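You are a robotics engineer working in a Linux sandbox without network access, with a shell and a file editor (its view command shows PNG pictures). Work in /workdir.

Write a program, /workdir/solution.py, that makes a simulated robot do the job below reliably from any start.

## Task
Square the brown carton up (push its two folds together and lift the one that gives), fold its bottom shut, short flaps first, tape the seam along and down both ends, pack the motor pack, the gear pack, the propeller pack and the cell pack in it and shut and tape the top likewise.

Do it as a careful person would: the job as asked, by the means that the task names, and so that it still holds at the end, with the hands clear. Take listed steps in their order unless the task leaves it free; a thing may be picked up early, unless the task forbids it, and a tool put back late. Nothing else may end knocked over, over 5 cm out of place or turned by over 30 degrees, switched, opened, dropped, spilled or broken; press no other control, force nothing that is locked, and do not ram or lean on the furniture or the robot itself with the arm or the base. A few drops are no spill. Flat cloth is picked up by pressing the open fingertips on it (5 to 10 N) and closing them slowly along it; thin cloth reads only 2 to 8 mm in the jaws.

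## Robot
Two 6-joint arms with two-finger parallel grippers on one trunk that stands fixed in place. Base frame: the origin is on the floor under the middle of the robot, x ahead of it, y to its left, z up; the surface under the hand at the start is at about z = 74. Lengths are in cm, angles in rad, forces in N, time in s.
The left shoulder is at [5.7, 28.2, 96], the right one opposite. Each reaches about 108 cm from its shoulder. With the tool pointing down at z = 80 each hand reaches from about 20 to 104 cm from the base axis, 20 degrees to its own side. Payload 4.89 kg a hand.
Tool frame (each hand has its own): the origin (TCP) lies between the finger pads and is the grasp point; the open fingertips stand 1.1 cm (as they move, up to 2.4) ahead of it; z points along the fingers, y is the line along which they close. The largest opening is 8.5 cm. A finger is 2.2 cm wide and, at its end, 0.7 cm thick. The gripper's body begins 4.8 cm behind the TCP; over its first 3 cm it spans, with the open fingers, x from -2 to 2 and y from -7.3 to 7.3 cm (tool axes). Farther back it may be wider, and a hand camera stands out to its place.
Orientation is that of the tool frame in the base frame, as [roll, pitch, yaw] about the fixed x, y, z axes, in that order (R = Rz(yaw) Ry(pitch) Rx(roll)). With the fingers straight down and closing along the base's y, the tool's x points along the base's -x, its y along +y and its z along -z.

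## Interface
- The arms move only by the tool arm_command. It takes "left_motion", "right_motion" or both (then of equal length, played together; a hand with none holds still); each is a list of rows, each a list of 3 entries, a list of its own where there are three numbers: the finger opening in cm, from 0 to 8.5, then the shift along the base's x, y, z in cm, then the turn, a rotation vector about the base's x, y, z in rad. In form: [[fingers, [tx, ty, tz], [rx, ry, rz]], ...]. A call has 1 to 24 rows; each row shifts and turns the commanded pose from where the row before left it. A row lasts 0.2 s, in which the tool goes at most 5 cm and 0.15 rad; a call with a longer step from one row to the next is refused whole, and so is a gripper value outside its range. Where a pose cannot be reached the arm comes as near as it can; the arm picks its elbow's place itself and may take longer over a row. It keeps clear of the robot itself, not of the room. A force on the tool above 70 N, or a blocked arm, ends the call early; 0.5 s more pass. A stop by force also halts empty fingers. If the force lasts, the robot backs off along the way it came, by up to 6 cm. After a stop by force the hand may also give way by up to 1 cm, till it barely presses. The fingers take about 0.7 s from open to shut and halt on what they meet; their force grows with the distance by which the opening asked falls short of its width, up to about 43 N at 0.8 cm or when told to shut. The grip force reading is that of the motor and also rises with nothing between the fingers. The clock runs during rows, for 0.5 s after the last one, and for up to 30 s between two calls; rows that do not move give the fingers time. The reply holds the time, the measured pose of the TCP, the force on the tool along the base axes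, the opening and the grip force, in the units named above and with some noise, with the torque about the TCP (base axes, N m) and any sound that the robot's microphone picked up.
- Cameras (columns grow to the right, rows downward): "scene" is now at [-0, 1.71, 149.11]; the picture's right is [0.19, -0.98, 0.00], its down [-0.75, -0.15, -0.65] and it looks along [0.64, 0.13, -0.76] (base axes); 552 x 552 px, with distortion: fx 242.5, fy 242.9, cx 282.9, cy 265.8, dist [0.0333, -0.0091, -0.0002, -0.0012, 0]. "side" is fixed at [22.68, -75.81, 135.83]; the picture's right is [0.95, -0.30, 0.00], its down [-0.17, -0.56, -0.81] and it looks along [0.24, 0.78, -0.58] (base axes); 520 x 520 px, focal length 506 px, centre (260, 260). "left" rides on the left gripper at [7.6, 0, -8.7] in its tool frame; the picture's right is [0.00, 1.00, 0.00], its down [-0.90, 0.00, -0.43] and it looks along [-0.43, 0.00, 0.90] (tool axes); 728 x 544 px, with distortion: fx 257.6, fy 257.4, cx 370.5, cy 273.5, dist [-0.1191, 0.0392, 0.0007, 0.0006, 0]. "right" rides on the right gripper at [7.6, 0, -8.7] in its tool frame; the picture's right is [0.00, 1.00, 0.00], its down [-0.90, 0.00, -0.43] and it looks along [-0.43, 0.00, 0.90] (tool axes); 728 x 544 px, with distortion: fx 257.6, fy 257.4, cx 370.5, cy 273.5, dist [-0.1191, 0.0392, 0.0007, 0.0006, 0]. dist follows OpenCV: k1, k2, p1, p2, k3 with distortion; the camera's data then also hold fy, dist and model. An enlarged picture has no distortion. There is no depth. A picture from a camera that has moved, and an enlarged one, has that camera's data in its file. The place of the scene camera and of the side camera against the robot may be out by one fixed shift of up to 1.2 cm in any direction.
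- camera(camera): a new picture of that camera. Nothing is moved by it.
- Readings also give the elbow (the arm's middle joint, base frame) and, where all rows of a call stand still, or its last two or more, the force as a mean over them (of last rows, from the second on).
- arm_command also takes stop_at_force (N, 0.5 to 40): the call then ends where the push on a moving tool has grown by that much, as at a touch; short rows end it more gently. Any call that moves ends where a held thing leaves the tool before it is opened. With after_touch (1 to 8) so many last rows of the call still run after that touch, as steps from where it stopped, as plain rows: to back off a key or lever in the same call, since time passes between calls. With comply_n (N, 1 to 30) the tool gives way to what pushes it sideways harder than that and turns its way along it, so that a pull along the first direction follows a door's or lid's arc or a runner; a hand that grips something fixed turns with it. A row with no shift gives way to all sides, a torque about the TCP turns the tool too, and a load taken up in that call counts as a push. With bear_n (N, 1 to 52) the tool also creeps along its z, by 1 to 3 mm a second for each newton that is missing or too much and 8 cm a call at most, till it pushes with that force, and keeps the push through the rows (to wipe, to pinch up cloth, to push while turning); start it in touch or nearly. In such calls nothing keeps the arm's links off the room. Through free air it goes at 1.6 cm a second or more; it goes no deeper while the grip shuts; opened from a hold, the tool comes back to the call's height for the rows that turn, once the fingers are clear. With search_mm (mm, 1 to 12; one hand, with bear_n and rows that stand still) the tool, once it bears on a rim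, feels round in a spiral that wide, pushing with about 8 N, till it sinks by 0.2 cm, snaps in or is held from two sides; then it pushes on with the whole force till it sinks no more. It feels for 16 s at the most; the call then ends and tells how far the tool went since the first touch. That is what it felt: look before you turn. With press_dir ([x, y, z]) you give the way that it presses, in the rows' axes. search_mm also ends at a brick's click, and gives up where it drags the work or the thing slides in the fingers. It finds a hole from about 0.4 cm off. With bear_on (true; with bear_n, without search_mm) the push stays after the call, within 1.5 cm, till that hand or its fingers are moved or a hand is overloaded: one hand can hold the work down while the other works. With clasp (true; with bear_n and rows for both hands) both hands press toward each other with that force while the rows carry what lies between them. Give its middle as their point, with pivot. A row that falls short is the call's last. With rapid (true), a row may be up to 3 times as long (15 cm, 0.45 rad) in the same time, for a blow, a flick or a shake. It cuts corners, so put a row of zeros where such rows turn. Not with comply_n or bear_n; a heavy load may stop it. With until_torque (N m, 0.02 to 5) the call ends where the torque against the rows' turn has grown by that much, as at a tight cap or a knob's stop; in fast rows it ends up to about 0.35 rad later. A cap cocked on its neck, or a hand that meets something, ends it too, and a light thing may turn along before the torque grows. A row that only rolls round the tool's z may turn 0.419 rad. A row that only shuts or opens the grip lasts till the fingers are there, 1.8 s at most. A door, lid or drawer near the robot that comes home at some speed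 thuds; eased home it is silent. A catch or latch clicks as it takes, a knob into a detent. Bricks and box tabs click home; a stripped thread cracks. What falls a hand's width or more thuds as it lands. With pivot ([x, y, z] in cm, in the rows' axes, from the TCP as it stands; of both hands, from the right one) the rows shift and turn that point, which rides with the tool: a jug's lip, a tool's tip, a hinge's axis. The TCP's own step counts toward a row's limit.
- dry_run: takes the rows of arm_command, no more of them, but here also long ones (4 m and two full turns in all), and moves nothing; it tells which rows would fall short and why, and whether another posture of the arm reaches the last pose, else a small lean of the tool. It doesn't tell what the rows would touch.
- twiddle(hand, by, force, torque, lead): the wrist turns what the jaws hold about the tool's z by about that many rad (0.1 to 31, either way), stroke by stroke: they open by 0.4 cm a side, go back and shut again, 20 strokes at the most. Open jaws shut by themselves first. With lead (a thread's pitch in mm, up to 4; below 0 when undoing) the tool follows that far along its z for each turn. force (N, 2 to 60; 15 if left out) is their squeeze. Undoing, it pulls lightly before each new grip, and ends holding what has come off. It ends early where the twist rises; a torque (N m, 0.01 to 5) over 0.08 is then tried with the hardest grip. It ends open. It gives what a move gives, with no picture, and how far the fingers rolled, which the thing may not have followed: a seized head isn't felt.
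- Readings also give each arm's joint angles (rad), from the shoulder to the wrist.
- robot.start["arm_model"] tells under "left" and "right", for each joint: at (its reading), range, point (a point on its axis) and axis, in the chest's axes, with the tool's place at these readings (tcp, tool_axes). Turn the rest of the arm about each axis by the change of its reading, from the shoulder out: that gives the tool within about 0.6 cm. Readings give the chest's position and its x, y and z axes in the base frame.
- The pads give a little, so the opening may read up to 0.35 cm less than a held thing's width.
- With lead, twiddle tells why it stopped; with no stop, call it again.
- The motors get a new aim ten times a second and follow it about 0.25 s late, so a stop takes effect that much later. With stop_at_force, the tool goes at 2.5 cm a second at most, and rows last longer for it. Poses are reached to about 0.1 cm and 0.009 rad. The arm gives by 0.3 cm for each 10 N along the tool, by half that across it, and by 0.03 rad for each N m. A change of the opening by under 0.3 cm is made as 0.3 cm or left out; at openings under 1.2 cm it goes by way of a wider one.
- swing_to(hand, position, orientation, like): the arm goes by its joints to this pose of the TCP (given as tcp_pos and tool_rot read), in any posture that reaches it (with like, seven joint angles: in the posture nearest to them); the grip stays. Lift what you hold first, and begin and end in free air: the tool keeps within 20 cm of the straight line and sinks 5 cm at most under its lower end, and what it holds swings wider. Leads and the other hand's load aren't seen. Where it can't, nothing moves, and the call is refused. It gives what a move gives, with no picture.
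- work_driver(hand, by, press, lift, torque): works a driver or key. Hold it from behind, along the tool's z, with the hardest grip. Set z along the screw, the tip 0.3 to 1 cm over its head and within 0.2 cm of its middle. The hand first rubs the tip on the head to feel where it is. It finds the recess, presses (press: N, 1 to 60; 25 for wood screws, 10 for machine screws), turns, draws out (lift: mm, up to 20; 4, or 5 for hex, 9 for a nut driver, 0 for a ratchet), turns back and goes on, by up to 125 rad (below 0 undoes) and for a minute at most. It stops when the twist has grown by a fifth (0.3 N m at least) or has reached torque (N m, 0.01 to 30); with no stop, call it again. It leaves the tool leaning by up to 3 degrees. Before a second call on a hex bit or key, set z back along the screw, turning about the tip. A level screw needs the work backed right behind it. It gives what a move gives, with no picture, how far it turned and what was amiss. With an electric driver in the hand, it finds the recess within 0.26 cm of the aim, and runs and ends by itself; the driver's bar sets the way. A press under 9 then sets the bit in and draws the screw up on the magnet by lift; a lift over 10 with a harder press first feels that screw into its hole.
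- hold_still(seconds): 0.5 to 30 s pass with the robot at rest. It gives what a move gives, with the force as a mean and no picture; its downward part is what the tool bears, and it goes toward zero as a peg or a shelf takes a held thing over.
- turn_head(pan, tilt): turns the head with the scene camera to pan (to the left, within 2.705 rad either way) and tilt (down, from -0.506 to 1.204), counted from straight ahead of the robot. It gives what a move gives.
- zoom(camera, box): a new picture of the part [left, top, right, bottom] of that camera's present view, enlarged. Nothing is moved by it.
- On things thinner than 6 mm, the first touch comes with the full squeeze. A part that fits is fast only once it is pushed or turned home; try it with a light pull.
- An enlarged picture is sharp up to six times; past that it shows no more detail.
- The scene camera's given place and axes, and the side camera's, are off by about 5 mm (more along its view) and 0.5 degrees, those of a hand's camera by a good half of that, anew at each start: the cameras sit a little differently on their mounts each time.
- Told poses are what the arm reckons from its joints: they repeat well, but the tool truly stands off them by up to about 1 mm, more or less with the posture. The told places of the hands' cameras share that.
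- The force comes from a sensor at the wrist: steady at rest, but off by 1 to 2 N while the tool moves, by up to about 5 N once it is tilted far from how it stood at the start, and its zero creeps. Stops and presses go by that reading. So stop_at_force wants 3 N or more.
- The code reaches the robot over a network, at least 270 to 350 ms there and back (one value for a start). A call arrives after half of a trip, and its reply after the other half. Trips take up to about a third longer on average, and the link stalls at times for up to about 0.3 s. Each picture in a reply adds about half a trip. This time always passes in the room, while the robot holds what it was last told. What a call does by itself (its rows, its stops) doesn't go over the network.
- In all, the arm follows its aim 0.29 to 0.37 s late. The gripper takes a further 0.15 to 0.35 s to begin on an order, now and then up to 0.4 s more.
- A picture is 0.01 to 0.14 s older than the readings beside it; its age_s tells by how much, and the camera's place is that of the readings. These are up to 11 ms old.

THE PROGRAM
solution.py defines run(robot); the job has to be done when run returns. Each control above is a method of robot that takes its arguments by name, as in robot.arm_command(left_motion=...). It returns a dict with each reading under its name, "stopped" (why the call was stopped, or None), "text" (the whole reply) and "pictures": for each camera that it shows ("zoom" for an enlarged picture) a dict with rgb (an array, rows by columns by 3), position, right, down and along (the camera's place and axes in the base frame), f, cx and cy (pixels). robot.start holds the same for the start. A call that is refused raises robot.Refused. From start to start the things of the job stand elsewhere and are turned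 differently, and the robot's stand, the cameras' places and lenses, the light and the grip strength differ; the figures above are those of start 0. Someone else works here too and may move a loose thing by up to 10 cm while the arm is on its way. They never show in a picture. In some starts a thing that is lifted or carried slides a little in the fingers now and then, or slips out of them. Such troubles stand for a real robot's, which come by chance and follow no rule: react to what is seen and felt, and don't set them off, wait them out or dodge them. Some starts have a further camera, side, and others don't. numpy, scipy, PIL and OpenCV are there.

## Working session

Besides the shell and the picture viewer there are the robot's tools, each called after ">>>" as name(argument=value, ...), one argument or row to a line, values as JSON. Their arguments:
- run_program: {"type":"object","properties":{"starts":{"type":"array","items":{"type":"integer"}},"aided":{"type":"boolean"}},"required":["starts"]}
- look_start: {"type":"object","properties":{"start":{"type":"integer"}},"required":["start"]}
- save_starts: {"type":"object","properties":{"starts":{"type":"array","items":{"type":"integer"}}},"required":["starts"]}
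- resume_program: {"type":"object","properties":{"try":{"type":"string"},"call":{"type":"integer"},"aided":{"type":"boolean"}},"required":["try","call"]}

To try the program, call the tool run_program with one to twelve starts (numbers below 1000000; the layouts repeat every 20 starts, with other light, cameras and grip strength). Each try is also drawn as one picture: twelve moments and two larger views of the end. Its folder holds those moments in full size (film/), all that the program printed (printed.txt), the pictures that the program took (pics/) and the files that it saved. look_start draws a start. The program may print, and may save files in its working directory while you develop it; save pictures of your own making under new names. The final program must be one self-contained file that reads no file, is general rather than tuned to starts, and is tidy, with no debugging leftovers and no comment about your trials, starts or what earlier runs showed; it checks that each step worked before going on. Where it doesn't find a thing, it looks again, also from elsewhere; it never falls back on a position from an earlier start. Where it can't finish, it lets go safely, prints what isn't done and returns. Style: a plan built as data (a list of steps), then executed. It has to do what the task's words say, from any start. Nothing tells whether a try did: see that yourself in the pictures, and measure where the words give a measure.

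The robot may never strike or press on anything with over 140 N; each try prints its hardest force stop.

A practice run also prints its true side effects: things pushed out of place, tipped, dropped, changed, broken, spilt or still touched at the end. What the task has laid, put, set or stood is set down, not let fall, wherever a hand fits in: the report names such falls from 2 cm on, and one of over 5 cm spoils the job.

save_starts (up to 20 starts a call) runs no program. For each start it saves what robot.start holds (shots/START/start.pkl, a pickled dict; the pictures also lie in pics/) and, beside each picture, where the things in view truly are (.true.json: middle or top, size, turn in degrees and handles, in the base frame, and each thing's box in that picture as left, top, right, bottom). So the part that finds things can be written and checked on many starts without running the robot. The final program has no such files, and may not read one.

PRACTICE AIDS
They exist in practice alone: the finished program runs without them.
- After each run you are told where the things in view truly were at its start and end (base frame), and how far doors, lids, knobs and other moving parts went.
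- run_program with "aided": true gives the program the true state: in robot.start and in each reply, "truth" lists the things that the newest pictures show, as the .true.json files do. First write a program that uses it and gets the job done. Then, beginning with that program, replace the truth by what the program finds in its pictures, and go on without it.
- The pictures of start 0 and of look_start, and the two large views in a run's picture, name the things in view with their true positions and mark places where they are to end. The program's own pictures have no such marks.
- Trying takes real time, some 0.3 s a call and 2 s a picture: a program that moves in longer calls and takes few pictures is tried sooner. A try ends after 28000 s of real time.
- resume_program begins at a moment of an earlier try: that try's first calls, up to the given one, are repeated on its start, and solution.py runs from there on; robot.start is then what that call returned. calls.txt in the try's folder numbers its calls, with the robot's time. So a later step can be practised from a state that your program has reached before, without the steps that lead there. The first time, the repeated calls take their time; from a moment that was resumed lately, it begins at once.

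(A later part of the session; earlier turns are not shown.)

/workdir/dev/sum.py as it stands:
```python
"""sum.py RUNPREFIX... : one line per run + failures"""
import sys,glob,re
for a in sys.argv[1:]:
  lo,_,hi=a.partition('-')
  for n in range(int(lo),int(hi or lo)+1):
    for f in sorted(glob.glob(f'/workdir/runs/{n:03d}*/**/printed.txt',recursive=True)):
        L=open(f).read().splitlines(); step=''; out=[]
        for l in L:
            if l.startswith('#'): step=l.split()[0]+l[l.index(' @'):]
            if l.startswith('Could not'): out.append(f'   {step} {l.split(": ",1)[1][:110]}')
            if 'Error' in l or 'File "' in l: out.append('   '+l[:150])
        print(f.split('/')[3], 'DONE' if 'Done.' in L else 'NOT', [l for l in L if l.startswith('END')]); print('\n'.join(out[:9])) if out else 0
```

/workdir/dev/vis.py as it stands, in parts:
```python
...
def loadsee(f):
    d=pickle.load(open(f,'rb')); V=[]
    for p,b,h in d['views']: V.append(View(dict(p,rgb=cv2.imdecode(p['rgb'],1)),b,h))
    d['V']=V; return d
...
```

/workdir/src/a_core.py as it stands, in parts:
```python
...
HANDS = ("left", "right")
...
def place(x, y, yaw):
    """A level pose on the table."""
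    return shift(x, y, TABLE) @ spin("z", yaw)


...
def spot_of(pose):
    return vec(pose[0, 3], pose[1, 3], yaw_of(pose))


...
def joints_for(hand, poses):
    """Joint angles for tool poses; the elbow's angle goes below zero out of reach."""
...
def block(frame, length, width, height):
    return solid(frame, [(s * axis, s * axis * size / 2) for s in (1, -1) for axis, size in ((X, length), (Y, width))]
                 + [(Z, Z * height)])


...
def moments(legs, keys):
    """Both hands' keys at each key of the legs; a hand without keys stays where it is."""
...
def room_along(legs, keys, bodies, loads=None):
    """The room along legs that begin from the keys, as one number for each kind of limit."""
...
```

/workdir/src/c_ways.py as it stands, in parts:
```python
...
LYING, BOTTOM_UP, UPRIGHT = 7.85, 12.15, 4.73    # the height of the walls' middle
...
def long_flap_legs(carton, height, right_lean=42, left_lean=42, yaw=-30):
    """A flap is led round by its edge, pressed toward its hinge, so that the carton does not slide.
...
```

>>> run_program(
  starts=[0,1,3,4,5,6,7,9],
  aided=true,
)

```text
start 0: the program ran to its end; ended at 282 s after 127 calls; force stops 0; side effects: none; picture: runs/054_start0/film.png
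truly, at the start (base frame, cm): brown carton middle [42.0, -12.7, 74.2], turned -119.0 degrees; motor pack middle [53.4, 13.5, 75.9], turned 118.0 degrees; brown carton inside top [38.5, -10.8, 81.8], turned -119.0 degrees; gear pack middle [61.4, 17.7, 75.7], turned 118.0 degrees; propeller pack middle [47.8, 24.1, 75.6], turned 118.0 degrees; cell pack middle [55.8, 28.3, 76.0], turned 118.0 degrees; brown carton front top flap middle [49.3, -16.7, 74.2], turned to 0.0 degrees (shut 90.0, open 0.0); brown carton left top flap middle [50.4, -13.9, 74.8], turned to 0.0 degrees (shut 90.0, open 0.0); brown carton back top flap middle [42.1, -29.9, 75.1], turned to 0.0 degrees (shut 90.0, open 0.0); brown carton left wall middle [43.4, -10.1, 74.8], turned to 2.0 degrees (shut 90.0, open 0.0); brown carton right top flap middle [40.3, -32.3, 74.4], turned to -0.0 degrees (shut 90.0, open 0.0); carton leaflet middle [76.3, -17.8, 87.3], turned -92.0 degrees; brown carton back wall middle [34.7, -25.8, 75.1], turned to 178.0 degrees (shut 90.0, open 0.0); brown carton right wall middle [33.3, -28.4, 74.4], turned to 2.0 degrees (shut 90.0, open 0.0); packing tray middle [54.6, 20.9, 74.7], turned 28.0 degrees; brown carton left bottom flap middle [36.5, -6.2, 74.8], turned to 0.0 degrees (shut 90.0, open 0.0)
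truly, at the end (base frame, cm): brown carton middle [32.5, -17.6, 86.1], turned -108.0 degrees; motor pack middle [53.4, 13.5, 75.9], turned 118.0 degrees; brown carton inside top [39.8, -20.0, 90.1], turned -108.0 degrees; gear pack middle [61.4, 17.7, 75.7], turned 118.0 degrees; propeller pack middle [47.8, 24.1, 75.6], turned 118.0 degrees; cell pack middle [55.8, 28.3, 76.0], turned 118.0 degrees
truly, parts that move: brown carton front top flap turns from 90 (shut) to 0 (open) degrees: 0 at the start, 0 to 2.3 on the way, 2.3 at the end; brown carton left top flap turns from 90 (shut) to 0 (open) degrees: 0 at the start, 0 to 0 on the way, -0 at the end; brown carton back top flap turns from 90 (shut) to 0 (open) degrees: 0 at the start, 0 to 1.9 on the way, 0.1 at the end; brown carton left wall turns from 90 (shut) to 0 (open) degrees: 2 at the start, 2 to 135 on the way, 87.4 at the end; brown carton right top flap turns from 90 (shut) to 0 (open) degrees: -0 at the start, -0 to -0 on the way, 0 at the end; brown carton back wall turns from 90 (shut) to 0 (open) degrees: 178 at the start, 45 to 178 on the way, 92.6 at the end; brown carton right wall turns from 90 (shut) to 0 (open) degrees: 2 at the start, 2 to 135 on the way, 87.4 at the end; brown carton left bottom flap turns from 90 (shut) to 0 (open) degrees: 0 at the start, 0 to 89.6 on the way, 80.4 at the end
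4.4] fit 0.21 err [-0.4 -0.9 -4.6] bbf=30 bw=93 lbf=80 lw=87 rbf=88 rw=87
  120 carton 1,1 moved [-0.1 1.9 -0.2] fit 0.16 err [0.2 0.1 -0.4] bbf=30 bw=93 lbf=80 lw=87 rbf=88 rw=87
  121 snap F[-0.05  9.46 12.1 ] B[-0.56 -5.97 12.1 ] L[10.35  1.82 12.1 ] R[-11.06   1.64  12.1 ] dyaw 0.2 bbf=30 bw=93 lbf=80 lw=87 rbf=88 rw=87
Could not fold the bottom's short flaps: the carton is not to be seen as it should be.
Not done: fold the bottom's short flaps; fold the bottom's long flaps; take the tape gun for the bottom; tape the bottom; put the tape gun back after the bottom; check the bottom's tape; take the carton to where it can be turned; lay it on its side; stand it upright; set it down to pack; find the packs; pack the motor pack; pack the gear pack; pack the propeller pack; pack the cell pack; fold the top's short flaps; fold the top's long flaps; take the tape gun for the top; tape the top; put the tape gun back after the top; check the top's tape; take the hands clear.
END @127 282s

start 1: the program ran to its end; ended at 236 s after 105 calls; force stops 0; side effects: none; picture: runs/054_start1/film.png
truly, at the start (base frame, cm): brown carton middle [46.0, 1.7, 74.2], turned -75.0 degrees; motor pack middle [46.2, 23.9, 75.9], turned 111.0 degrees; brown carton inside top [42.2, 0.7, 81.8], turned -75.0 degrees; gear pack middle [54.6, 27.1, 75.7], turned 111.0 degrees; propeller pack middle [41.9, 35.1, 75.6], turned 111.0 degrees; cell pack middle [50.3, 38.3, 76.0], turned 111.0 degrees; brown carton back top flap middle [57.9, -10.7, 75.1], turned to 0.0 degrees (shut 90.0, open 0.0); brown carton back wall middle [49.8, -12.8, 75.1], turned to 178.0 degrees (shut 90.0, open 0.0); carton leaflet middle [82.0, -6.5, 87.3], turned -73.0 degrees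; brown carton back bottom flap middle [41.7, -14.9, 75.1], turned to 0.0 degrees (shut 90.0, open 0.0); brown carton front top flap middle [54.1, 3.8, 74.2], turned to 0.0 degrees (shut 90.0, open 0.0); brown carton left top flap middle [53.0, 6.6, 74.8], turned to 0.0 degrees (shut 90.0, open 0.0); brown carton left wall middle [45.3, 4.6, 74.8], turned to 2.0 degrees (shut 90.0, open 0.0); brown carton front bottom flap middle [37.9, -0.4, 74.2], turned to 0.0 degrees (shut 90.0, open 0.0); brown carton left bottom flap middle [37.5, 2.6, 74.8], turned to 0.0 degrees (shut 90.0, open 0.0); packing tray middle [48.3, 31.1, 74.7], turned 21.0 degrees
truly, at the end (base frame, cm): brown carton middle [43.7, -16.0, 86.1], turned -117.0 degrees; motor pack middle [46.2, 23.9, 75.9], turned 111.0 degrees; brown carton inside top [50.5, -19.5, 90.1], turned -117.0 degrees; gear pack middle [54.6, 27.1, 75.7], turned 111.0 degrees; propeller pack middle [41.9, 35.1, 75.6], turned 111.0 degrees; cell pack middle [50.3, 38.3, 76.0], turned 111.0 degrees
truly, parts that move: brown carton back top flap turns from 90 (shut) to 0 (open) degrees: 0 at the start, 0 to 1.5 on the way, 1.4 at the end; brown carton back wall turns from 90 (shut) to 0 (open) degrees: 178 at the start, 45 to 178 on the way, 92.7 at the end; brown carton back bottom flap turns from 90 (shut) to 0 (open) degrees: 0 at the start, -14.1 to 0 on the way, -1.3 at the end; brown carton front top flap turns from 90 (shut) to 0 (open) degrees: 0 at the start, 0 to 1.2 on the way, 0.5 at the end; brown carton left top flap turns from 90 (shut) to 0 (open) degrees: 0 at the start, 0 to 0 on the way, -0 at the end; brown carton left wall turns from 90 (shut) to 0 (open) degrees: 2 at the start, 2 to 135 on the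 way, 87.3 at the end; brown carton front bottom flap turns from 90 (shut) to 0 (open) degrees: 0 at the start, 0 to 0.1 on the way, 0.1 at the end; brown carton left bottom flap turns from 90 (shut) to 0 (open) degrees: 0 at the start, 0 to 93.4 on the way, 54.8 at the end
n 1,0 moved [-0.9 -0.8 6.5] fit 0.24 err [-0.4 -0.0 -0.1] bw=93 lbf=55 lw=87 rbf=55 rw=87
  98 carton 1,0 moved [-1.3 -0.8 8.6] fit 0.18 err [-0.8 0.0 2.0] bw=93 lbf=55 lw=87 rbf=55 rw=87
  99 snap F[-1.03  6.97 12.1 ] B[ 0.   -8.32 12.1 ] L[10.14  0.46 12.1 ] R[-11.17  -1.81  12.1 ] dyaw 6.6 bw=93 lbf=55 lw=87 rbf=55 rw=87
Could not fold the bottom's short flaps: the carton is not to be seen as it should be.
Not done: fold the bottom's short flaps; fold the bottom's long flaps; take the tape gun for the bottom; tape the bottom; put the tape gun back after the bottom; check the bottom's tape; take the carton to where it can be turned; lay it on its side; stand it upright; set it down to pack; find the packs; pack the motor pack; pack the gear pack; pack the propeller pack; pack the cell pack; fold the top's short flaps; fold the top's long flaps; take the tape gun for the top; tape the top; put the tape gun back after the top; check the top's tape; take the hands clear.
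END @105 236s

start 3: the program ran to its end; ended at 734 s after 340 calls; force stops 0; side effects: none; picture: runs/054_start3/film.png
truly, at the start (base frame, cm): brown carton middle [50.4, -13.5, 74.2], turned -82.0 degrees; motor pack middle [58.8, 16.2, 75.9], turned -164.0 degrees; brown carton inside top [46.5, -14.1, 81.8], turned -82.0 degrees; gear pack middle [56.3, 24.9, 75.7], turned -164.0 degrees; propeller pack middle [47.3, 12.9, 75.6], turned -164.0 degrees; cell pack middle [44.8, 21.6, 76.0], turned -164.0 degrees; brown carton back top flap middle [60.9, -27.1, 75.1], turned to 0.0 degrees (shut 90.0, open 0.0); brown carton right top flap middle [61.0, -30.2, 74.4], turned to -0.0 degrees (shut 90.0, open 0.0); brown carton back wall middle [52.6, -28.4, 75.1], turned to 178.0 degrees (shut 90.0, open 0.0); brown carton right wall middle [53.1, -31.4, 74.4], turned to 2.0 degrees (shut 90.0, open 0.0); brown carton front top flap middle [58.7, -12.3, 74.2], turned to 0.0 degrees (shut 90.0, open 0.0); brown carton left top flap middle [57.9, -9.4, 74.8], turned to 0.0 degrees (shut 90.0, open 0.0); brown carton back bottom flap middle [44.4, -29.6, 75.1], turned to 0.0 degrees (shut 90.0, open 0.0); brown carton left wall middle [50.0, -10.5, 74.8], turned to 2.0 degrees (shut 90.0, open 0.0); brown carton right bottom flap middle [45.2, -32.5, 74.4], turned to -0.0 degrees (shut 90.0, open 0.0); brown carton front bottom flap middle [42.2, -14.8, 74.2], turned to 0.0 degrees (shut 90.0, open 0.0)
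truly, at the end (base frame, cm): brown carton middle [58.9, -22.3, 78.7], turned -119.0 degrees; motor pack middle [54.4, -15.1, 76.2], turned -120.0 degrees; brown carton inside top [52.2, -18.6, 74.8], turned -119.0 degrees; gear pack middle [49.7, -23.1, 76.0], turned 60.0 degrees; propeller pack middle [54.5, -15.1, 78.9], turned -120.0 degrees; cell pack middle [49.8, -23.1, 78.9], turned 60.0 degrees; brown carton right top flap middle [48.6, -24.8, 82.9], turned to 89.9 degrees (shut 90.0, open 0.0)
truly, parts that move: brown carton back top flap turns from 90 (shut) to 0 (open) degrees: 0 at the start, 0 to 90.3 on the way, 90.2 at the end; brown carton right top flap turns from 90 (shut) to 0 (open) degrees: -0 at the start, -0 to 91.8 on the way, 89.9 at the end; brown carton back wall turns from 90 (shut) to 0 (open) degrees: 178 at the start, 45 to 178 on the way, 92.4 at the end; brown carton right wall turns from 90 (shut) to 0 (open) degrees: 2 at the start, 2 to 135 on the way, 87.6 at the end; brown carton front top flap turns from 90 (shut) to 0 (open) degrees: 0 at the start, -15.5 to 90.3 on the way, 90.2 at the end; brown carton left top flap turns from 90 (shut) to 0 (open) degrees: 0 at the start, 0 to 91 on the way, 89.9 at the end; brown carton back bottom flap turns from 90 (shut) to 0 (open) degrees: 0 at the start, -12.8 to 90.3 on the way, 90 at the end; brown carton left wall turns from 90 (shut) to 0 (open) degrees: 2 at the start, 2 to 135 on the way, 87.6 at the end
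asp slide -0.0 turn -0.3 fit 0.58 err [-0.1 -0.1 0.0]
  331 see_thing tape gun [45.6 -57.7 17.1] fit 0.38 err [0.4 0.1 -0.1]
  332 snap F[ 2.95 -7.24  4.7 ] B[1.15 7.99 4.7 ] L[12.69  1.24  4.7 ] R[-8.64 -0.4   4.7 ] dyaw 4.5 bbf=90 btf=90 bw=92 ftf=90 ltf=90 lw=88 rbf=90 rtf=90 rw=88
#26 check the top's tape @332 710s
  335 carton 3,4 moved [1.8 0.0 3.9] fit 0.31 err [-0.3 -0.4 -0.6] bbf=90 btf=90 bw=92 fbf=90 ftf=90 lbf=90 ltf=90 lw=88 rbf=90 rtf=90 rw=88
  337 carton 3,4 moved [2.0 0.5 2.3] fit 0.35 err [0.0 0.1 -2.2] bbf=90 btf=90 bw=92 fbf=90 ftf=90 lbf=90 ltf=90 lw=88 rbf=90 rtf=90 rw=88
  338 snap F[ 2.95 -7.24  4.7 ] B[1.15 7.99 4.7 ] L[12.69  1.24  4.7 ] R[-8.64 -0.4   4.7 ] dyaw 4.5 bbf=90 btf=90 bw=92 fbf=90 ftf=90 lbf=90 ltf=90 lw=88 rbf=90 rtf=90 rw=88
#27 take the hands clear @338 726s
  340 snap F[ 2.95 -7.24  4.7 ] B[1.15 7.99 4.7 ] L[12.69  1.24  4.7 ] R[-8.64 -0.4   4.7 ] dyaw 4.5 btf=90 bw=92 fbf=90 ftf=90 lbf=90 ltf=90 lw=88 rbf=90 rtf=90 rw=88
Done.
END @340 733s

start 4: the program ran to its end; ended at 572 s after 266 calls; force stops 0; side effects: none; picture: runs/054_start4/film.png
truly, at the start (base frame, cm): brown carton middle [54.7, -7.9, 74.2], turned -115.0 degrees; motor pack middle [61.5, 35.1, 75.9], turned -42.0 degrees; brown carton inside top [51.1, -6.2, 81.8], turned -115.0 degrees; gear pack middle [55.4, 28.5, 75.7], turned -42.0 degrees; propeller pack middle [70.4, 27.1, 75.6], turned -42.0 degrees; cell pack middle [64.4, 20.4, 76.0], turned -42.0 degrees; brown carton left top flap middle [63.2, -8.5, 74.8], turned to 0.0 degrees (shut 90.0, open 0.0); brown carton front top flap middle [62.3, -11.4, 74.2], turned to 0.0 degrees (shut 90.0, open 0.0); carton leaflet middle [84.1, -12.7, 87.3], turned -94.0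 degrees; brown carton left wall middle [56.0, -5.2, 74.8], turned to 2.0 degrees (shut 90.0, open 0.0); brown carton back top flap middle [56.0, -25.0, 75.1], turned to 0.0 degrees (shut 90.0, open 0.0); brown carton back wall middle [48.4, -21.5, 75.1], turned to 178.0 degrees (shut 90.0, open 0.0); brown carton right top flap middle [54.3, -27.6, 74.4], turned to -0.0 degrees (shut 90.0, open 0.0); packing tray middle [62.9, 27.8, 74.7], turned -132.0 degrees; brown carton left bottom flap middle [48.7, -1.8, 74.8], turned to 0.0 degrees (shut 90.0, open 0.0); brown carton right wall middle [47.1, -24.3, 74.4], turned to 2.0 degrees (shut 90.0, open 0.0)
truly, at the end (base frame, cm): brown carton middle [57.6, -22.8, 78.7], turned -121.0 degrees; motor pack middle [53.6, -14.6, 76.2], turned -123.0 degrees; brown carton inside top [51.0, -18.9, 74.8], turned -121.0 degrees; gear pack middle [61.0, -6.4, 75.3], turned -93.0 degrees; propeller pack middle [70.4, 27.1, 75.6], turned -42.0 degrees; cell pack middle [64.4, 20.4, 76.0], turned -42.0 degrees; brown carton right top flap middle [45.5, -28.3, 86.7], turned to 0.0 degrees (shut 90.0, open 0.0); brown carton right wall middle [45.4, -28.3, 78.7], turned to 87.6 degrees (shut 90.0, open 0.0); brown carton front top flap middle [57.6, -22.7, 87.1], turned to 0.9 degrees (shut 90.0, open 0.0); brown carton back top flap middle [44.2, -15.5, 87.1], turned to 1.3 degrees (shut 90.0, open 0.0); brown carton right bottom flap middle [47.3, -25.0, 74.6], turned to 89.9 degrees (shut 90.0, open 0.0); brown carton back wall middle [44.1, -15.5, 78.7], turned to 92.4 degrees (shut 90.0, open 0.0); brown carton front bottom flap middle [54.4, -20.8, 74.2], turned to 90.2 degrees (shut 90.0, open 0.0); brown carton back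 bottom flap middle [47.4, -17.4, 74.2], turned to 90.2 degrees (shut 90.0, open 0.0); blue tape gun middle [66.0, -46.4, 76.9], turned 2.0 degrees; brown carton left top flap middle [56.3, -9.9, 86.7], turned to -0.0 degrees (shut 90.0, open 0.0)
truly, parts that move: brown carton left top flap turns from 90 (shut) to 0 (open) degrees: 0 at the start, 0 to 0 on the way, -0 at the end; brown carton front top flap turns from 90 (shut) to 0 (open) degrees: 0 at the start, -0.1 to 2.8 on the way, 0.9 at the end; brown carton left wall turns from 90 (shut) to 0 (open) degrees: 2 at the start, 2 to 135 on the way, 87.6 at the end; brown carton back top flap turns from 90 (shut) to 0 (open) degrees: 0 at the start, 0 to 8.7 on the way, 1.3 at the end; brown carton back wall turns from 90 (shut) to 0 (open) degrees: 178 at the start, 45 to 178 on the way, 92.4 at the end; brown carton right top flap turns from 90 (shut) to 0 (open) degrees: -0 at the start, -0 to -0 on the way, 0 at the end; brown carton left bottom flap turns from 90 (shut) to 0 (open) degrees: 0 at the start, 0 to 92.5 on the way, 89.9 at the end; brown carton right wall turns from 90 (shut) to 0 (open) degrees: 2 at the start, 2 to 135 on the way, 87.6 at the end
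1.0 -50.1]
  249 snap F[ 0.27 -7.81  4.7 ] B[-1.03  7.49  4.7 ] R[-11.02  -0.62   4.7 ] dyaw 2.2 bbf=90 bw=92 fbf=90 lbf=90 rbf=90 rw=88
Could not pack the gear pack: the gear pack is not to be seen.
#18 pack the gear pack @251 540s
  253 see_thing gear pack [52.6 28.9 138.0] fit -0.21 err [-29.9 20.6 -51.0]
  255 from_above gear pack [70.4 27.0 -40.7] fit 0.08 err [14.6 -31.5 -52.3]
  258 see_thing gear pack [70.7 28.3 -42.9] fit 0.12 err [16.5 -32.0 -50.1]
  260 from_above gear pack [70.3 27.3 -42.4] fit 0.02 err [15.9 -31.2 -50.6]
  261 snap F[ 0.27 -7.81  4.7 ] B[-1.03  7.49  4.7 ] R[-11.02  -0.62   4.7 ] dyaw 2.2 bbf=90 bw=92 fbf=90 lbf=90 rbf=90 rw=88
Could not pack the gear pack: the gear pack is not to be seen.
Not done: pack the gear pack; pack the propeller pack; pack the cell pack; fold the top's short flaps; fold the top's long flaps; take the tape gun for the top; tape the top; put the tape gun back after the top; check the top's tape; take the hands clear.
END @266 572s

start 5: the program ran to its end; ended at 938 s after 468 calls; force stops 0; side effects: none; picture: runs/054_start5/film.png
truly, at the start (base frame, cm): brown carton middle [46.5, -19.2, 74.2], turned -87.0 degrees; motor pack middle [47.3, 16.5, 75.9], turned -15.0 degrees; brown carton inside top [42.5, -19.3, 81.8], turned -87.0 degrees; gear pack middle [45.0, 7.8, 75.7], turned -15.0 degrees; propeller pack middle [58.9, 13.4, 75.6], turned -15.0 degrees; cell pack middle [56.7, 4.7, 76.0], turned -15.0 degrees; packing tray middle [52.0, 10.6, 74.7], turned -105.0 degrees; brown carton back top flap middle [55.5, -33.8, 75.1], turned to 0.0 degrees (shut 90.0, open 0.0); carton leaflet middle [82.3, -18.4, 87.3], turned -82.0 degrees; brown carton right top flap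 middle [55.3, -36.8, 74.4], turned to -0.0 degrees (shut 90.0, open 0.0); brown carton back wall middle [47.2, -34.1, 75.1], turned to 178.0 degrees (shut 90.0, open 0.0); brown carton right wall middle [47.3, -37.2, 74.4], turned to 2.0 degrees (shut 90.0, open 0.0); brown carton front top flap middle [54.9, -18.8, 74.2], turned to 0.0 degrees (shut 90.0, open 0.0); brown carton left top flap middle [54.3, -15.8, 74.8], turned to 0.0 degrees (shut 90.0, open 0.0); blue tape gun middle [52.9, -63.1, 76.9], turned -25.0 degrees; brown carton back bottom flap middle [38.8, -34.5, 75.1], turned to 0.0 degrees (shut 90.0, open 0.0)
truly, at the end (base frame, cm): brown carton middle [59.5, -22.7, 78.7], turned -116.0 degrees; motor pack middle [54.5, -15.3, 76.2], turned 63.0 degrees; brown carton inside top [52.6, -19.3, 74.8], turned -116.0 degrees; gear pack middle [50.3, -23.5, 76.0], turned -117.0 degrees; propeller pack middle [54.5, -15.2, 78.9], turned 63.0 degrees; cell pack middle [50.3, -23.4, 78.9], turned -118.0 degrees; brown carton back top flap middle [48.9, -18.2, 83.3], turned to 90.2 degrees (shut 90.0, open 0.0); brown carton right top flap middle [49.3, -25.7, 82.9], turned to 89.9 degrees (shut 90.0, open 0.0); brown carton back wall middle [45.4, -16.5, 78.7], turned to 92.5 degrees (shut 90.0, open 0.0); brown carton front top flap middle [56.1, -21.0, 83.3], turned to 90.2 degrees (shut 90.0, open 0.0); brown carton left top flap middle [55.6, -13.5, 82.9], turned to 89.9 degrees (shut 90.0, open 0.0); brown carton right wall middle [47.8, -29.2, 78.7], turned to 87.5 degrees (shut 90.0, open 0.0); blue tape gun middle [52.2, -62.7, 76.9], turned -26.0 degrees; brown carton back bottom flap middle [48.9, -18.2, 74.2], turned to 90.0 degrees (shut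 90.0, open 0.0); brown carton right bottom flap middle [49.3, -25.7, 74.5], turned to 89.7 degrees (shut 90.0, open 0.0); brown carton left wall middle [57.1, -10.0, 78.7], turned to 87.5 degrees (shut 90.0, open 0.0)
truly, parts that move: brown carton back top flap turns from 90 (shut) to 0 (open) degrees: 0 at the start, 0 to 90.4 on the way, 90.2 at the end; brown carton right top flap turns from 90 (shut) to 0 (open) degrees: -0 at the start, -0 to 92.3 on the way, 89.9 at the end; brown carton back wall turns from 90 (shut) to 0 (open) degrees: 178 at the start, 45 to 178 on the way, 92.5 at the end; brown carton right wall turns from 90 (shut) to 0 (open) degrees: 2 at the start, 2 to 135 on the way, 87.5 at the end; brown carton front top flap turns from 90 (shut) to 0 (open) degrees: 0 at the start, -15.3 to 90.3 on the way, 90.2 at the end; brown carton left top flap turns from 90 (shut) to 0 (open) degrees: 0 at the start, 0 to 91.8 on the way, 89.9 at the end; brown carton back bottom flap turns from 90 (shut) to 0 (open) degrees: 0 at the start, -14.1 to 90.3 on the way, 90 at the end; brown carton left wall turns from 90 (shut) to 0 (open) degrees: 2 at the start, 2 to 135 on the way, 87.5 at the end
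ee_thing tape gun [42.3 -59.7 -26.1] fit 0.55 err [0.6 0.1 0.1]
  425 grasp slide 0.7 turn -0.0 fit 0.76 err [-0.1 -0.0 -0.0]
  428 snap F[ 4.99 -6.51  4.7 ] B[2.27 8.65 4.7 ] R[-6.93 -0.42  4.7 ] dyaw 7.9 bbf=90 btf=90 bw=92 fbf=90 ftf=90 ltf=90 rbf=90 rtf=90 rw=88
#24 tape the top @428 870s
  431 grasp slide -0.1 turn 2.6 fit 0.67 err [0.0 -0.0 0.1]
  432 882s move:1032 r5 l[-4.0 0.1 1.5] R[4.9 1.5 16.6]w3.43 [13.07 -5.8  95.  ] heard: rip
  435 885s move:1032 r2 l[-4.2 2.8 11.8] R[7.6 0.5 15.4]w3.40 [11.88 -5.8  95.  ] heard: rip
  458 snap F[ 4.99 -6.51  4.7 ] B[2.27 8.65 4.7 ] R[-6.93 -0.42  4.7 ] dyaw 7.9 bbf=90 btf=90 bw=92 fbf=90 ftf=90 ltf=90 rbf=90 rtf=90 rw=88
Could not tape the top: the tape did not stick to the flaps.
  459 916s withdraw:1543 r7 l[-4.5 2.6 9.1] R[0.9 1.0 -0.3]w2.24 heard: snap
  461 grasp slide -1.2 turn -3.3 fit 0.56 err [-1.2 -0.1 0.2]
Not done: tape the top; put the tape gun back after the top; check the top's tape; take the hands clear.
END @468 938s

start 6: the program ran to its end; ended at 327 s after 153 calls; force stops 0; side effects: none; picture: runs/054_start6/film.png
truly, at the start (base frame, cm): brown carton middle [60.8, -29.4, 74.2], turned -101.0 degrees; motor pack middle [65.4, 11.3, 75.9], turned -82.0 degrees; brown carton inside top [56.9, -28.7, 81.8], turned -101.0 degrees; gear pack middle [56.5, 10.0, 75.7], turned -82.0 degrees; propeller pack middle [67.1, -0.6, 75.6], turned -82.0 degrees; cell pack middle [58.2, -1.9, 76.0], turned -82.0 degrees; brown carton back bottom flap middle [49.8, -42.6, 75.1], turned to 0.0 degrees (shut 90.0, open 0.0); brown carton back wall middle [58.0, -44.2, 75.1], turned to 178.0 degrees (shut 90.0, open 0.0); brown carton back top flap middle [66.3, -45.7, 75.1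], turned to 0.0 degrees (shut 90.0, open 0.0); packing tray middle [61.8, 4.7, 74.7], turned -172.0 degrees; brown carton front bottom flap middle [52.5, -27.9, 74.2], turned to 0.0 degrees (shut 90.0, open 0.0); brown carton left bottom flap middle [53.5, -25.0, 74.8], turned to 0.0 degrees (shut 90.0, open 0.0); brown carton left wall middle [61.3, -26.5, 74.8], turned to 2.0 degrees (shut 90.0, open 0.0); brown carton front top flap middle [69.0, -31.0, 74.2], turned to 0.0 degrees (shut 90.0, open 0.0); brown carton left top flap middle [69.2, -27.9, 74.8], turned to 0.0 degrees (shut 90.0, open 0.0); blue tape gun middle [64.2, -68.9, 76.9], turned -16.0 degrees
truly, at the end (base frame, cm): brown carton middle [46.9, -24.4, 86.1], turned -117.0 degrees; motor pack middle [65.4, 11.3, 75.9], turned -82.0 degrees; brown carton inside top [53.8, -27.9, 90.1], turned -117.0 degrees; gear pack middle [56.5, 10.0, 75.7], turned -82.0 degrees; propeller pack middle [67.1, -0.6, 75.6], turned -82.0 degrees; cell pack middle [58.2, -1.9, 76.0], turned -82.0 degrees; brown carton front bottom flap middle [46.9, -24.4, 94.5], turned to -0.8 degrees (shut 90.0, open 0.0); brown carton back bottom flap middle [58.4, -31.0, 93.9], turned to 34.2 degrees (shut 90.0, open 0.0); brown carton left bottom flap middle [56.6, -21.9, 90.9], turned to 81.6 degrees (shut 90.0, open 0.0); brown carton right bottom flap middle [50.7, -34.4, 90.4], turned to 88.3 degrees (shut 90.0, open 0.0)
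truly, parts that move: brown carton back bottom flap turns from 90 (shut) to 0 (open) degrees: 0 at the start, -13.4 to 65.1 on the way, 34.2 at the end; brown carton back wall turns from 90 (shut) to 0 (open) degrees: 178 at the start, 45 to 178 on the way, 92.6 at the end; brown carton back top flap turns from 90 (shut) to 0 (open) degrees: 0 at the start, -0.2 to 14.8 on the way, 0.7 at the end; brown carton front bottom flap turns from 90 (shut) to 0 (open) degrees: 0 at the start, -11.4 to 0.3 on the way, -0.8 at the end; brown carton left bottom flap turns from 90 (shut) to 0 (open) degrees: 0 at the start, 0 to 91.7 on the way, 81.6 at the end; brown carton left wall turns from 90 (shut) to 0 (open) degrees: 2 at the start, 2 to 135 on the way, 87.4 at the end; brown carton front top flap turns from 90 (shut) to 0 (open) degrees: 0 at the start, -1.2 to 2.2 on the way, 0.7 at the end; brown carton left top flap turns from 90 (shut) to 0 (open) degrees: 0 at the start, 0 to 0 on the way, 0 at the end
0 0.8] fit 0.24 err [0.1 -0.1 1.1] bbf=34 bw=93 lbf=82 lw=87 rbf=88 rw=87
  146 carton 1,2 moved [-0.6 0.1 0.2] fit 0.21 err [-0.4 0.0 0.5] bbf=34 bw=93 lbf=82 lw=87 rbf=88 rw=87
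  147 snap F[ 0.11  7.82 12.1 ] B[-0.57 -7.52 12.1 ] L[10.5   0.06 12.1 ] R[-10.92   0.14  12.1 ] dyaw -0.3 bbf=34 bw=93 lbf=82 lw=87 rbf=88 rw=87
Could not fold the bottom's short flaps: the carton is not to be seen as it should be.
Not done: fold the bottom's short flaps; fold the bottom's long flaps; take the tape gun for the bottom; tape the bottom; put the tape gun back after the bottom; check the bottom's tape; take the carton to where it can be turned; lay it on its side; stand it upright; set it down to pack; find the packs; pack the motor pack; pack the gear pack; pack the propeller pack; pack the cell pack; fold the top's short flaps; fold the top's long flaps; take the tape gun for the top; tape the top; put the tape gun back after the top; check the top's tape; take the hands clear.
END @153 326s

start 7: the program ran to its end; ended at 253 s after 113 calls; force stops 0; side effects: none; picture: runs/054_start7/film.png
truly, at the start (base frame, cm): brown carton middle [40.5, -20.0, 74.2], turned -90.0 degrees; motor pack middle [50.4, 18.6, 75.9], turned -54.0 degrees; brown carton inside top [36.5, -20.0, 81.8], turned -90.0 degrees; gear pack middle [43.0, 13.3, 75.7], turned -54.0 degrees; propeller pack middle [57.4, 8.9, 75.6], turned -54.0 degrees; cell pack middle [50.0, 3.6, 76.0], turned -54.0 degrees; carton leaflet middle [70.5, -27.5, 87.3], turned -90.0 degrees; packing tray middle [50.2, 11.1, 74.7], turned -144.0 degrees; brown carton back top flap middle [48.9, -35.0, 75.1], turned to 0.0 degrees (shut 90.0, open 0.0); brown carton back wall middle [40.5, -35.0, 75.1], turned to 178.0 degrees (shut 90.0, open 0.0); blue tape gun middle [45.6, -59.5, 76.9], turned 0.0 degrees; brown carton front top flap middle [48.9, -20.0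, 74.2], turned to 0.0 degrees (shut 90.0, open 0.0); brown carton left top flap middle [48.5, -17.0, 74.8], turned to 0.0 degrees (shut 90.0, open 0.0); brown carton back bottom flap middle [32.1, -35.0, 75.1], turned to 0.0 degrees (shut 90.0, open 0.0); brown carton left wall middle [40.5, -17.0, 74.8], turned to 2.0 degrees (shut 90.0, open 0.0)
truly, at the end (base frame, cm): brown carton middle [31.2, -21.1, 86.1], turned -110.0 degrees; motor pack middle [50.4, 18.6, 75.9], turned -54.0 degrees; brown carton inside top [38.4, -23.7, 90.1], turned -110.0 degrees; gear pack middle [43.0, 13.3, 75.7], turned -54.0 degrees; propeller pack middle [57.4, 8.9, 75.6], turned -54.0 degrees; cell pack middle [50.0, 3.6, 76.0], turned -54.0 degrees
truly, parts that move: brown carton back top flap turns from 90 (shut) to 0 (open) degrees: 0 at the start, -0.2 to 2.4 on the way, -0.2 at the end; brown carton back wall turns from 90 (shut) to 0 (open) degrees: 178 at the start, 45 to 178 on the way, 92.6 at the end; brown carton front top flap turns from 90 (shut) to 0 (open) degrees: 0 at the start, 0 to 2.7 on the way, 2.1 at the end; brown carton left top flap turns from 90 (shut) to 0 (open) degrees: 0 at the start, 0 to 0 on the way, 0 at the end; brown carton back bottom flap turns from 90 (shut) to 0 (open) degrees: 0 at the start, -13.2 to 49.7 on the way, 24.3 at the end; brown carton left wall turns from 90 (shut) to 0 (open) degrees: 2 at the start, 2 to 135 on the way, 87.4 at the end; brown carton left bottom flap turns from 90 (shut) to 0 (open) degrees: 0 at the start, 0 to 92.4 on the way, 77.8 at the end; brown carton front bottom flap turns from 90 (shut) to 0 (open) degrees: 0 at the start, 0 to 0.1 on the way, 0.1 at the end
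-1.3] fit 0.19 err [-0.3 -0.4 -2.2] bbf=24 bw=93 lbf=78 lw=87 rbf=88 rw=87
  106 carton 1,1 moved [0.1 2.1 0.0] fit 0.21 err [-0.2 0.1 -0.9] bbf=24 bw=93 lbf=78 lw=87 rbf=88 rw=87
  107 snap F[ 0.5   9.66 12.1 ] B[ 0.16 -5.68 12.1 ] L[10.96  2.2  12.1 ] R[-10.33   1.87  12.1 ] dyaw 0.9 bbf=24 bw=93 lbf=78 lw=87 rbf=88 rw=87
Could not fold the bottom's short flaps: the carton is not to be seen as it should be.
Not done: fold the bottom's short flaps; fold the bottom's long flaps; take the tape gun for the bottom; tape the bottom; put the tape gun back after the bottom; check the bottom's tape; take the carton to where it can be turned; lay it on its side; stand it upright; set it down to pack; find the packs; pack the motor pack; pack the gear pack; pack the propeller pack; pack the cell pack; fold the top's short flaps; fold the top's long flaps; take the tape gun for the top; tape the top; put the tape gun back after the top; check the top's tape; take the hands clear.
END @113 253s

start 9: the program ran to its end; ended at 858 s after 396 calls; force stops 0; side effects: none; picture: runs/054_start9/film.png
truly, at the start (base frame, cm): brown carton middle [51.3, -16.1, 74.2], turned -83.0 degrees; motor pack middle [59.0, 3.3, 75.9], turned 160.0 degrees; brown carton inside top [47.4, -16.6, 81.8], turned -83.0 degrees; gear pack middle [62.1, 11.7, 75.7], turned 160.0 degrees; propeller pack middle [47.7, 7.5, 75.6], turned 160.0 degrees; cell pack middle [50.8, 15.9, 76.0], turned 160.0 degrees; brown carton back wall middle [53.1, -31.0, 75.1], turned to 178.0 degrees (shut 90.0, open 0.0); brown carton back top flap middle [61.4, -30.0, 75.1], turned to 0.0 degrees (shut 90.0, open 0.0); brown carton back bottom flap middle [44.8, -32.0, 75.1],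 turned to 0.0 degrees (shut 90.0, open 0.0); packing tray middle [54.9, 9.6, 74.7], turned 70.0 degrees; brown carton front top flap middle [59.6, -15.1, 74.2], turned to 0.0 degrees (shut 90.0, open 0.0); blue tape gun middle [56.6, -63.5, 76.9], turned 25.0 degrees; carton leaflet middle [84.0, -22.5, 87.3], turned -91.0 degrees; brown carton left wall middle [50.9, -13.1, 74.8], turned to 2.0 degrees (shut 90.0, open 0.0); brown carton left top flap middle [58.9, -12.2, 74.8], turned to 0.0 degrees (shut 90.0, open 0.0); brown carton front bottom flap middle [43.0, -17.1, 74.2], turned to 0.0 degrees (shut 90.0, open 0.0)
truly, at the end (base frame, cm): brown carton middle [57.9, -24.3, 78.8], turned -118.0 degrees; motor pack middle [53.3, -16.8, 76.2], turned -120.0 degrees; brown carton inside top [51.1, -20.7, 74.8], turned -118.0 degrees; gear pack middle [48.5, -24.6, 76.0], turned 59.0 degrees; propeller pack middle [53.2, -16.7, 78.9], turned -120.0 degrees; cell pack middle [48.4, -24.7, 78.9], turned 60.0 degrees; brown carton back top flap middle [47.4, -19.5, 83.3], turned to 89.9 degrees (shut 90.0, open 0.0); brown carton right top flap middle [47.6, -27.0, 82.9], turned to 89.7 degrees (shut 90.0, open 0.0); brown carton back wall middle [44.0, -17.7, 78.7], turned to 92.4 degrees (shut 90.0, open 0.0); brown carton front top flap middle [54.5, -22.5, 83.3], turned to 89.8 degrees (shut 90.0, open 0.0); brown carton left top flap middle [54.3, -15.0, 82.9], turned to 89.7 degrees (shut 90.0, open 0.0); brown carton right wall middle [45.9, -30.5, 78.7], turned to 87.6 degrees (shut 90.0, open 0.0); brown carton back bottom flap middle [47.4, -19.5, 74.2], turned to 89.9 degrees (shut 90.0, open 0.0); brown carton left wall middle [55.9, -11.5, 78.7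], turned to 87.6 degrees (shut 90.0, open 0.0); brown carton left bottom flap middle [54.3, -15.0, 74.6], turned to 89.7 degrees (shut 90.0, open 0.0); brown carton front bottom flap middle [54.5, -22.5, 74.2], turned to 89.9 degrees (shut 90.0, open 0.0)
truly, parts that move: brown carton back wall turns from 90 (shut) to 0 (open) degrees: 178 at the start, 45.6 to 178 on the way, 92.4 at the end; brown carton back top flap turns from 90 (shut) to 0 (open) degrees: 0 at the start, 0 to 90.3 on the way, 89.9 at the end; brown carton back bottom flap turns from 90 (shut) to 0 (open) degrees: 0 at the start, -13.3 to 90.3 on the way, 89.9 at the end; brown carton front top flap turns from 90 (shut) to 0 (open) degrees: 0 at the start, -15.1 to 90.3 on the way, 89.8 at the end; brown carton left wall turns from 90 (shut) to 0 (open) degrees: 2 at the start, 2 to 134.4 on the way, 87.6 at the end; brown carton left top flap turns from 90 (shut) to 0 (open) degrees: 0 at the start, 0 to 91.8 on the way, 89.7 at the end; brown carton front bottom flap turns from 90 (shut) to 0 (open) degrees: 0 at the start, 0 to 90.3 on the way, 89.9 at the end; brown carton left bottom flap turns from 90 (shut) to 0 (open) degrees: 0 at the start, 0 to 90 on the way, 89.7 at the end
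 376 see_thing tape gun [42.3 -39.6 -14.1] fit 0.15
  378 from_above tape gun [40.3 -40.8 -170.4] fit 0.19
  379 snap F[ 4.14 -6.82  4.8 ] B[1.83 8.39 4.7 ] L[13.55  1.94  4.7 ] R[-7.71 -0.34  4.7 ] dyaw 6.0 bbf=90 btf=90 bw=92 fbf=90 ftf=90 lbf=90 ltf=90 lw=88 rtf=90 rw=88
Could not take the tape gun for the top: the tape gun is not to be seen.
#23 take the tape gun for the top @381 826s
  383 see_thing tape gun [45.8 -69.9 42.4] fit -0.26
  385 from_above tape gun [32.1 -49.2 -112.7] fit 0.03
  388 see_thing tape gun [43.0 -39.5 -11.1] fit 0.15
  390 from_above tape gun [40.3 -40.7 -170.6] fit 0.19
  391 snap F[ 4.14 -6.82  4.8 ] B[1.83 8.39 4.7 ] L[13.63  2.    4.7 ] R[-7.71 -0.34  4.7 ] dyaw 6.0 bbf=90 btf=90 bw=92 fbf=90 ftf=90 lbf=90 ltf=90 lw=88 rtf=90 rw=88
Could not take the tape gun for the top: the tape gun is not to be seen.
Not done: take the tape gun for the top; tape the top; put the tape gun back after the top; check the top's tape; take the hands clear.
END @396 858s
```

```bash
cd /workdir; python3 dev/sum.py 54-70
```

```text
054_start0 NOT ['END @127 282s']
   #7 @73 172s the right hand fell short of its way.
   #6 @84 195s the carton is not to be seen as it should be.
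   #6 @94 214s the carton is not to be seen as it should be.
   #6 @104 235s the carton is not to be seen as it should be.
   #6 @114 256s the carton is not to be seen as it should be.
054_start1 NOT ['END @105 236s']
   #6 @54 139s the left hand found nothing firm to press on.
   #6 @72 173s the carton is not to be seen as it should be.
   #6 @82 191s the carton is not to be seen as it should be.
   #6 @92 210s the carton is not to be seen as it should be.
054_start3 DONE ['END @340 733s']
054_start4 NOT ['END @266 572s']
   #18 @216 460s what the left hand held has slipped out.
   #18 @227 488s the gear pack is not to be seen.
   #18 @239 515s the gear pack is not to be seen.
   #18 @251 540s the gear pack is not to be seen.
054_start5 NOT ['END @468 938s']
   #24 @277 612s the roller found nothing firm to bear on.
   #24 @344 724s the tape did not stick to the flaps.
   #24 @390 803s the roller found nothing firm to bear on.
   #24 @428 870s the tape did not stick to the flaps.
054_start6 NOT ['END @153 326s']
   #7 @59 143s the right hand fell short of its way.
   #7 @91 210s the right hand fell short of its way.
   #6 @107 242s the carton is not to be seen as it should be.
   #6 @120 264s the carton is not to be seen as it should be.
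   #6 @130 284s the carton is not to be seen as it should be.
   #6 @140 303s the carton is not to be seen as it should be.
054_start7 NOT ['END @113 253s']
   #7 @60 146s the left hand fell short of its way.
   #6 @70 167s the carton is not to be seen as it should be.
   #6 @80 187s the carton is not to be seen as it should be.
   #6 @90 207s the carton is not to be seen as it should be.
   #6 @100 228s the carton is not to be seen as it should be.
054_start9 NOT ['END @396 858s']
   #24 @271 609s the roller found nothing firm to bear on.
   #24 @340 730s what the right hand held has slipped out.
   #23 @344 739s the tape gun is not to be seen.
   #23 @357 771s the tape gun is not to be seen.
   #23 @369 799s the tape gun is not to be seen.
   #23 @381 826s the tape gun is not to be seen.
```

```bash
cd /workdir && for s in 0 6 7 1; do echo == $s; awk '/^#6/{n++} n==1' runs/054_start$s/printed.txt | cut -c1-170; grep "choose_places" runs/054_start$s/printed.txt; done
```

```text
== 0
#6 fold the bottom's short flaps @62 148s
  66 carton 1,0 moved [-0.2 -0.0 0.6] fit 0.40 err [-0.2 0.1 1.1] bw=90 lw=90 rw=90
  73 snap F[-0.92  7.5  12.1 ] B[-0.61 -7.89 12.1 ] L[ 9.87  0.44 12.1 ] R[-11.41  -0.84  12.1 ] dyaw 3.9 bw=93 lbf=89 lw=87 rbf=92 rw=87
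#7 fold the bottom's long flaps @73 172s
  76 carton 1,1 moved [-1.0 -0.1 4.7] fit 0.41 err [-0.2 0.1 0.8] bw=93 lbf=90 lw=87 rbf=92 rw=87
  81 snap F[ 0.7   7.81 12.1 ] B[-0.25 -7.55 12.1 ] L[10.88 -0.11 12.1 ] R[-10.52   0.34  12.1 ] dyaw -0.8 bbf=62 bw=93 lbf=87 lw=87 rbf=89 rw=87
Could not fold the bottom's long flaps: the right hand fell short of its way.
  search choose_places [ 42. -19.  66.   9.  -0. -19.] room 1.1 at 2
  search choose_places [ 50. -22.  96.  31.  -6.  34.  12.  31.  -4.  32.  12.] room 1.2 at 22
== 6
#6 fold the bottom's short flaps @44 114s
  48 carton 1,0 moved [-0.1 0.0 0.9] fit 0.46 err [-0.1 -0.0 0.9] bw=91 lw=89 rw=89
  59 snap F[-1.17  7.75 12.1 ] B[-0.51 -7.6  12.1 ] L[ 9.85  0.93 12.1 ] R[-11.54  -0.79  12.1 ] dyaw 5.1 bw=93 lbf=91 lw=87 rbf=93 rw=87
#7 fold the bottom's long flaps @59 143s
  62 carton 1,1 moved [-1.0 0.0 5.8] fit 0.46 err [-0.1 -0.0 0.8] bw=93 lbf=92 lw=87 rbf=94 rw=87
  67 snap F[ 0.57  7.92 12.1 ] B[-0.42 -7.47 12.1 ] L[10.75 -0.03 12.1 ] R[-10.56   0.4   12.1 ] dyaw -0.8 bbf=56 bw=93 lbf=86 lw=87 rbf=89 rw=87
Could not fold the bottom's long flaps: the right hand fell short of its way.
  search choose_places [ 54. -29.  53.  26.  -0. -11.] room 2.2 at 5
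  search choose_places [ 58. -32.  89.  32.  -9.  32.  11.  32.  -8.  30.   4.] room 2.5 at 18
== 7
#6 fold the bottom's short flaps @46 118s
  50 carton 1,0 moved [-0.1 -0.1 -0.0] fit 0.38 err [-0.1 0.1 0.6] bw=90 lw=90 rw=90
  60 snap F[-0.56  7.41 12.1 ] B[-0.49 -7.93 12.1 ] L[10.2   0.34 12.1 ] R[-11.2   -0.73  12.1 ] dyaw 2.4 bw=93 lbf=92 lw=87 rbf=92 rw=87
#7 fold the bottom's long flaps @60 146s
  63 carton 1,1 moved [-0.9 -0.1 4.4] fit 0.42 err [-0.4 0.1 2.1] bw=93 lbf=92 lw=87 rbf=93 rw=87
  67 snap F[ 0.9   7.77 12.1 ] B[-0.11 -7.5  12.1 ] L[11.13 -0.2  12.1 ] R[-10.33   0.48  12.1 ] dyaw -2.1 bbf=50 bw=93 lbf=85 lw=87 rbf=89 rw=87
Could not fold the bottom's long flaps: the left hand fell short of its way.
  search choose_places [ 40. -24.  65.  22.  -0. -15.] room 1.5 at 2
  search choose_places [ 46. -29.  89.  33.  -8.  32.  19.  32.  -7.  31.  17.] room -0.8 at 22
== 1
#6 fold the bottom's short flaps @54 139s
  58 carton 1,0 moved [-0.2 -0.0 0.0] fit 0.41 err [-0.3 0.0 1.4] bw=89 lw=91 rw=91
  69 snap F[-0.56  7.52 12.1 ] B[-0.41 -7.87 12.1 ] L[10.25  0.29 12.1 ] R[-11.16  -0.73  12.1 ] dyaw 2.6 bbf=-10 bw=93 lbf=93 lw=87 rbf=94 rw=87
Could not fold the bottom's short flaps: the left hand found nothing firm to press on.
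  search choose_places [ 50. -19.  56.  23.   0. -17.] room 2.2 at 5
  search choose_places [ 55. -14. 104.  32.  -8.  33.  10.  33.  -5.  32.   7.] room 3.4 at 12
```

```bash
cd /workdir && cat > dev/g4.py <<'EOF'
exec(open('/workdir/dev/vis.py').read())
import base64
def state(run,n):
    c,s=open(glob.glob(f'/workdir/runs/{run}/**/state{n}.txt',recursive=True)[0]).read().split(); return pickle.loads(base64.b64decode(s))
if __name__=='__main__':
  for s,n in ((0,76),(6,62),(7,63),(3,0),(4,0),(5,0),(9,0)):
    st=state(f'054_start{s}',8 if n==0 else 7)
    if n: pose=loadsee(glob.glob(f'/workdir/runs/054_start{s}/**/see{n:03d}.pkl',recursive=True)[0])['true']
    else: pose=st['carton'][0]
    keys=state(f'054_start{s}',7)['keys']; print(s,spot_of(pose))
    for name,leg in long_flap_legs(pose,BOTTOM_UP).items():
        tr=moments([leg],keys); J={h:joints_for(h,np.array([p for p,_ in tr[h]])) for h in HANDS}
        r=room_along([leg],keys,[block(place(200,0,0),1,1,1)]); h=list(leg)[0]
        if name in('first','make room','first down'): print('  ',name,r.round(1),J[h][-1])
        keys={h:tr[h][-1] for h in HANDS}
EOF
python3 dev/g4.py
```

```text
0 [ 41.65 -20.35  71.  ]
   first [ 3.5 27.7 27.6 24.7  2.9] [ 0.14  0.32  1.63  1.3   1.27 -2.77]
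   make room [19.9 27.6  8.9 32.8  4.9] [1.03 0.3  1.66 2.39 1.65 0.16]
   first down [ 3.2 27.6 27.4 19.8  3.3] [ 0.13  0.39  1.66  1.37  1.27 -2.79]
6 [ 53.3  -29.75  59.  ]
   first [ 3.3 27.7 39.7 24.7  4.9] [-0.09  0.5   1.37  1.22  1.28 -2.78]
   make room [12.1 27.7 21.2 32.8  5. ] [ 0.91  0.54  1.31  2.28  1.51 -0.14]
   first down [ 3.  27.7 39.5 19.8  3.3] [-0.09  0.56  1.4   1.28  1.28 -2.8 ]
7 [ 40.3 -24.7  67. ]
   first [ 3.  27.2 26.4 24.7  3.1] [ 0.04  0.25  1.72  1.31  1.29 -2.8 ]
   make room [20.9 27.7  8.3 32.8  3.7] [1.07 0.36 1.58 2.37 1.63 0.14]
   first down [ 2.8 27.  26.2 19.8  2. ] [ 0.03  0.32  1.76  1.4   1.29 -2.81]
3 [ 51.8  -21.5   61.05]
   first [ 5.  27.7 38.2 24.7  3.9] [ 0.05  0.5   1.37  1.24  1.22 -2.7 ]
   make room [19.2 27.7 19.  32.8  5.3] [ 0.86  0.36  1.57  2.36  1.5  -0.15]
   first down [ 4.7 27.7 38.  19.8  6.7] [ 0.04  0.56  1.4   1.31  1.22 -2.72]
4 [ 50.9  -20.35  62.73]
   first [ 4.9 27.7 37.2 24.7  3.6] [ 0.08  0.49  1.38  1.25  1.22 -2.7 ]
   make room [20.3 27.7 17.9 32.8  5.3] [ 0.87  0.34  1.61  2.38  1.52 -0.12]
   first down [ 4.6 27.7 37.  19.8  6.7] [ 0.07  0.55  1.42  1.31  1.22 -2.72]
5 [ 50.87 -24.29  59.85]
   first [ 4.5 27.7 37.3 24.7  3.8] [ 0.    0.46  1.43  1.26  1.24 -2.72]
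   make room [17.8 27.7 18.5 32.8  5.3] [ 0.89  0.4   1.51  2.35  1.51 -0.14]
   first down [ 4.2 27.7 37.1 19.8  5.9] [-0.01  0.52  1.46  1.32  1.23 -2.74]
9 [ 49.98 -25.25  58.03]
   first [ 4.6 27.7 36.4 24.7  3.6] [-0.02  0.43  1.47  1.27  1.24 -2.72]
   make room [17.5 27.7 18.  32.8  5.3] [ 0.91  0.4   1.51  2.34  1.5  -0.16]
   first down [ 4.3 27.7 36.2 19.8  6.2] [-0.03  0.49  1.51  1.34  1.23 -2.73]
```

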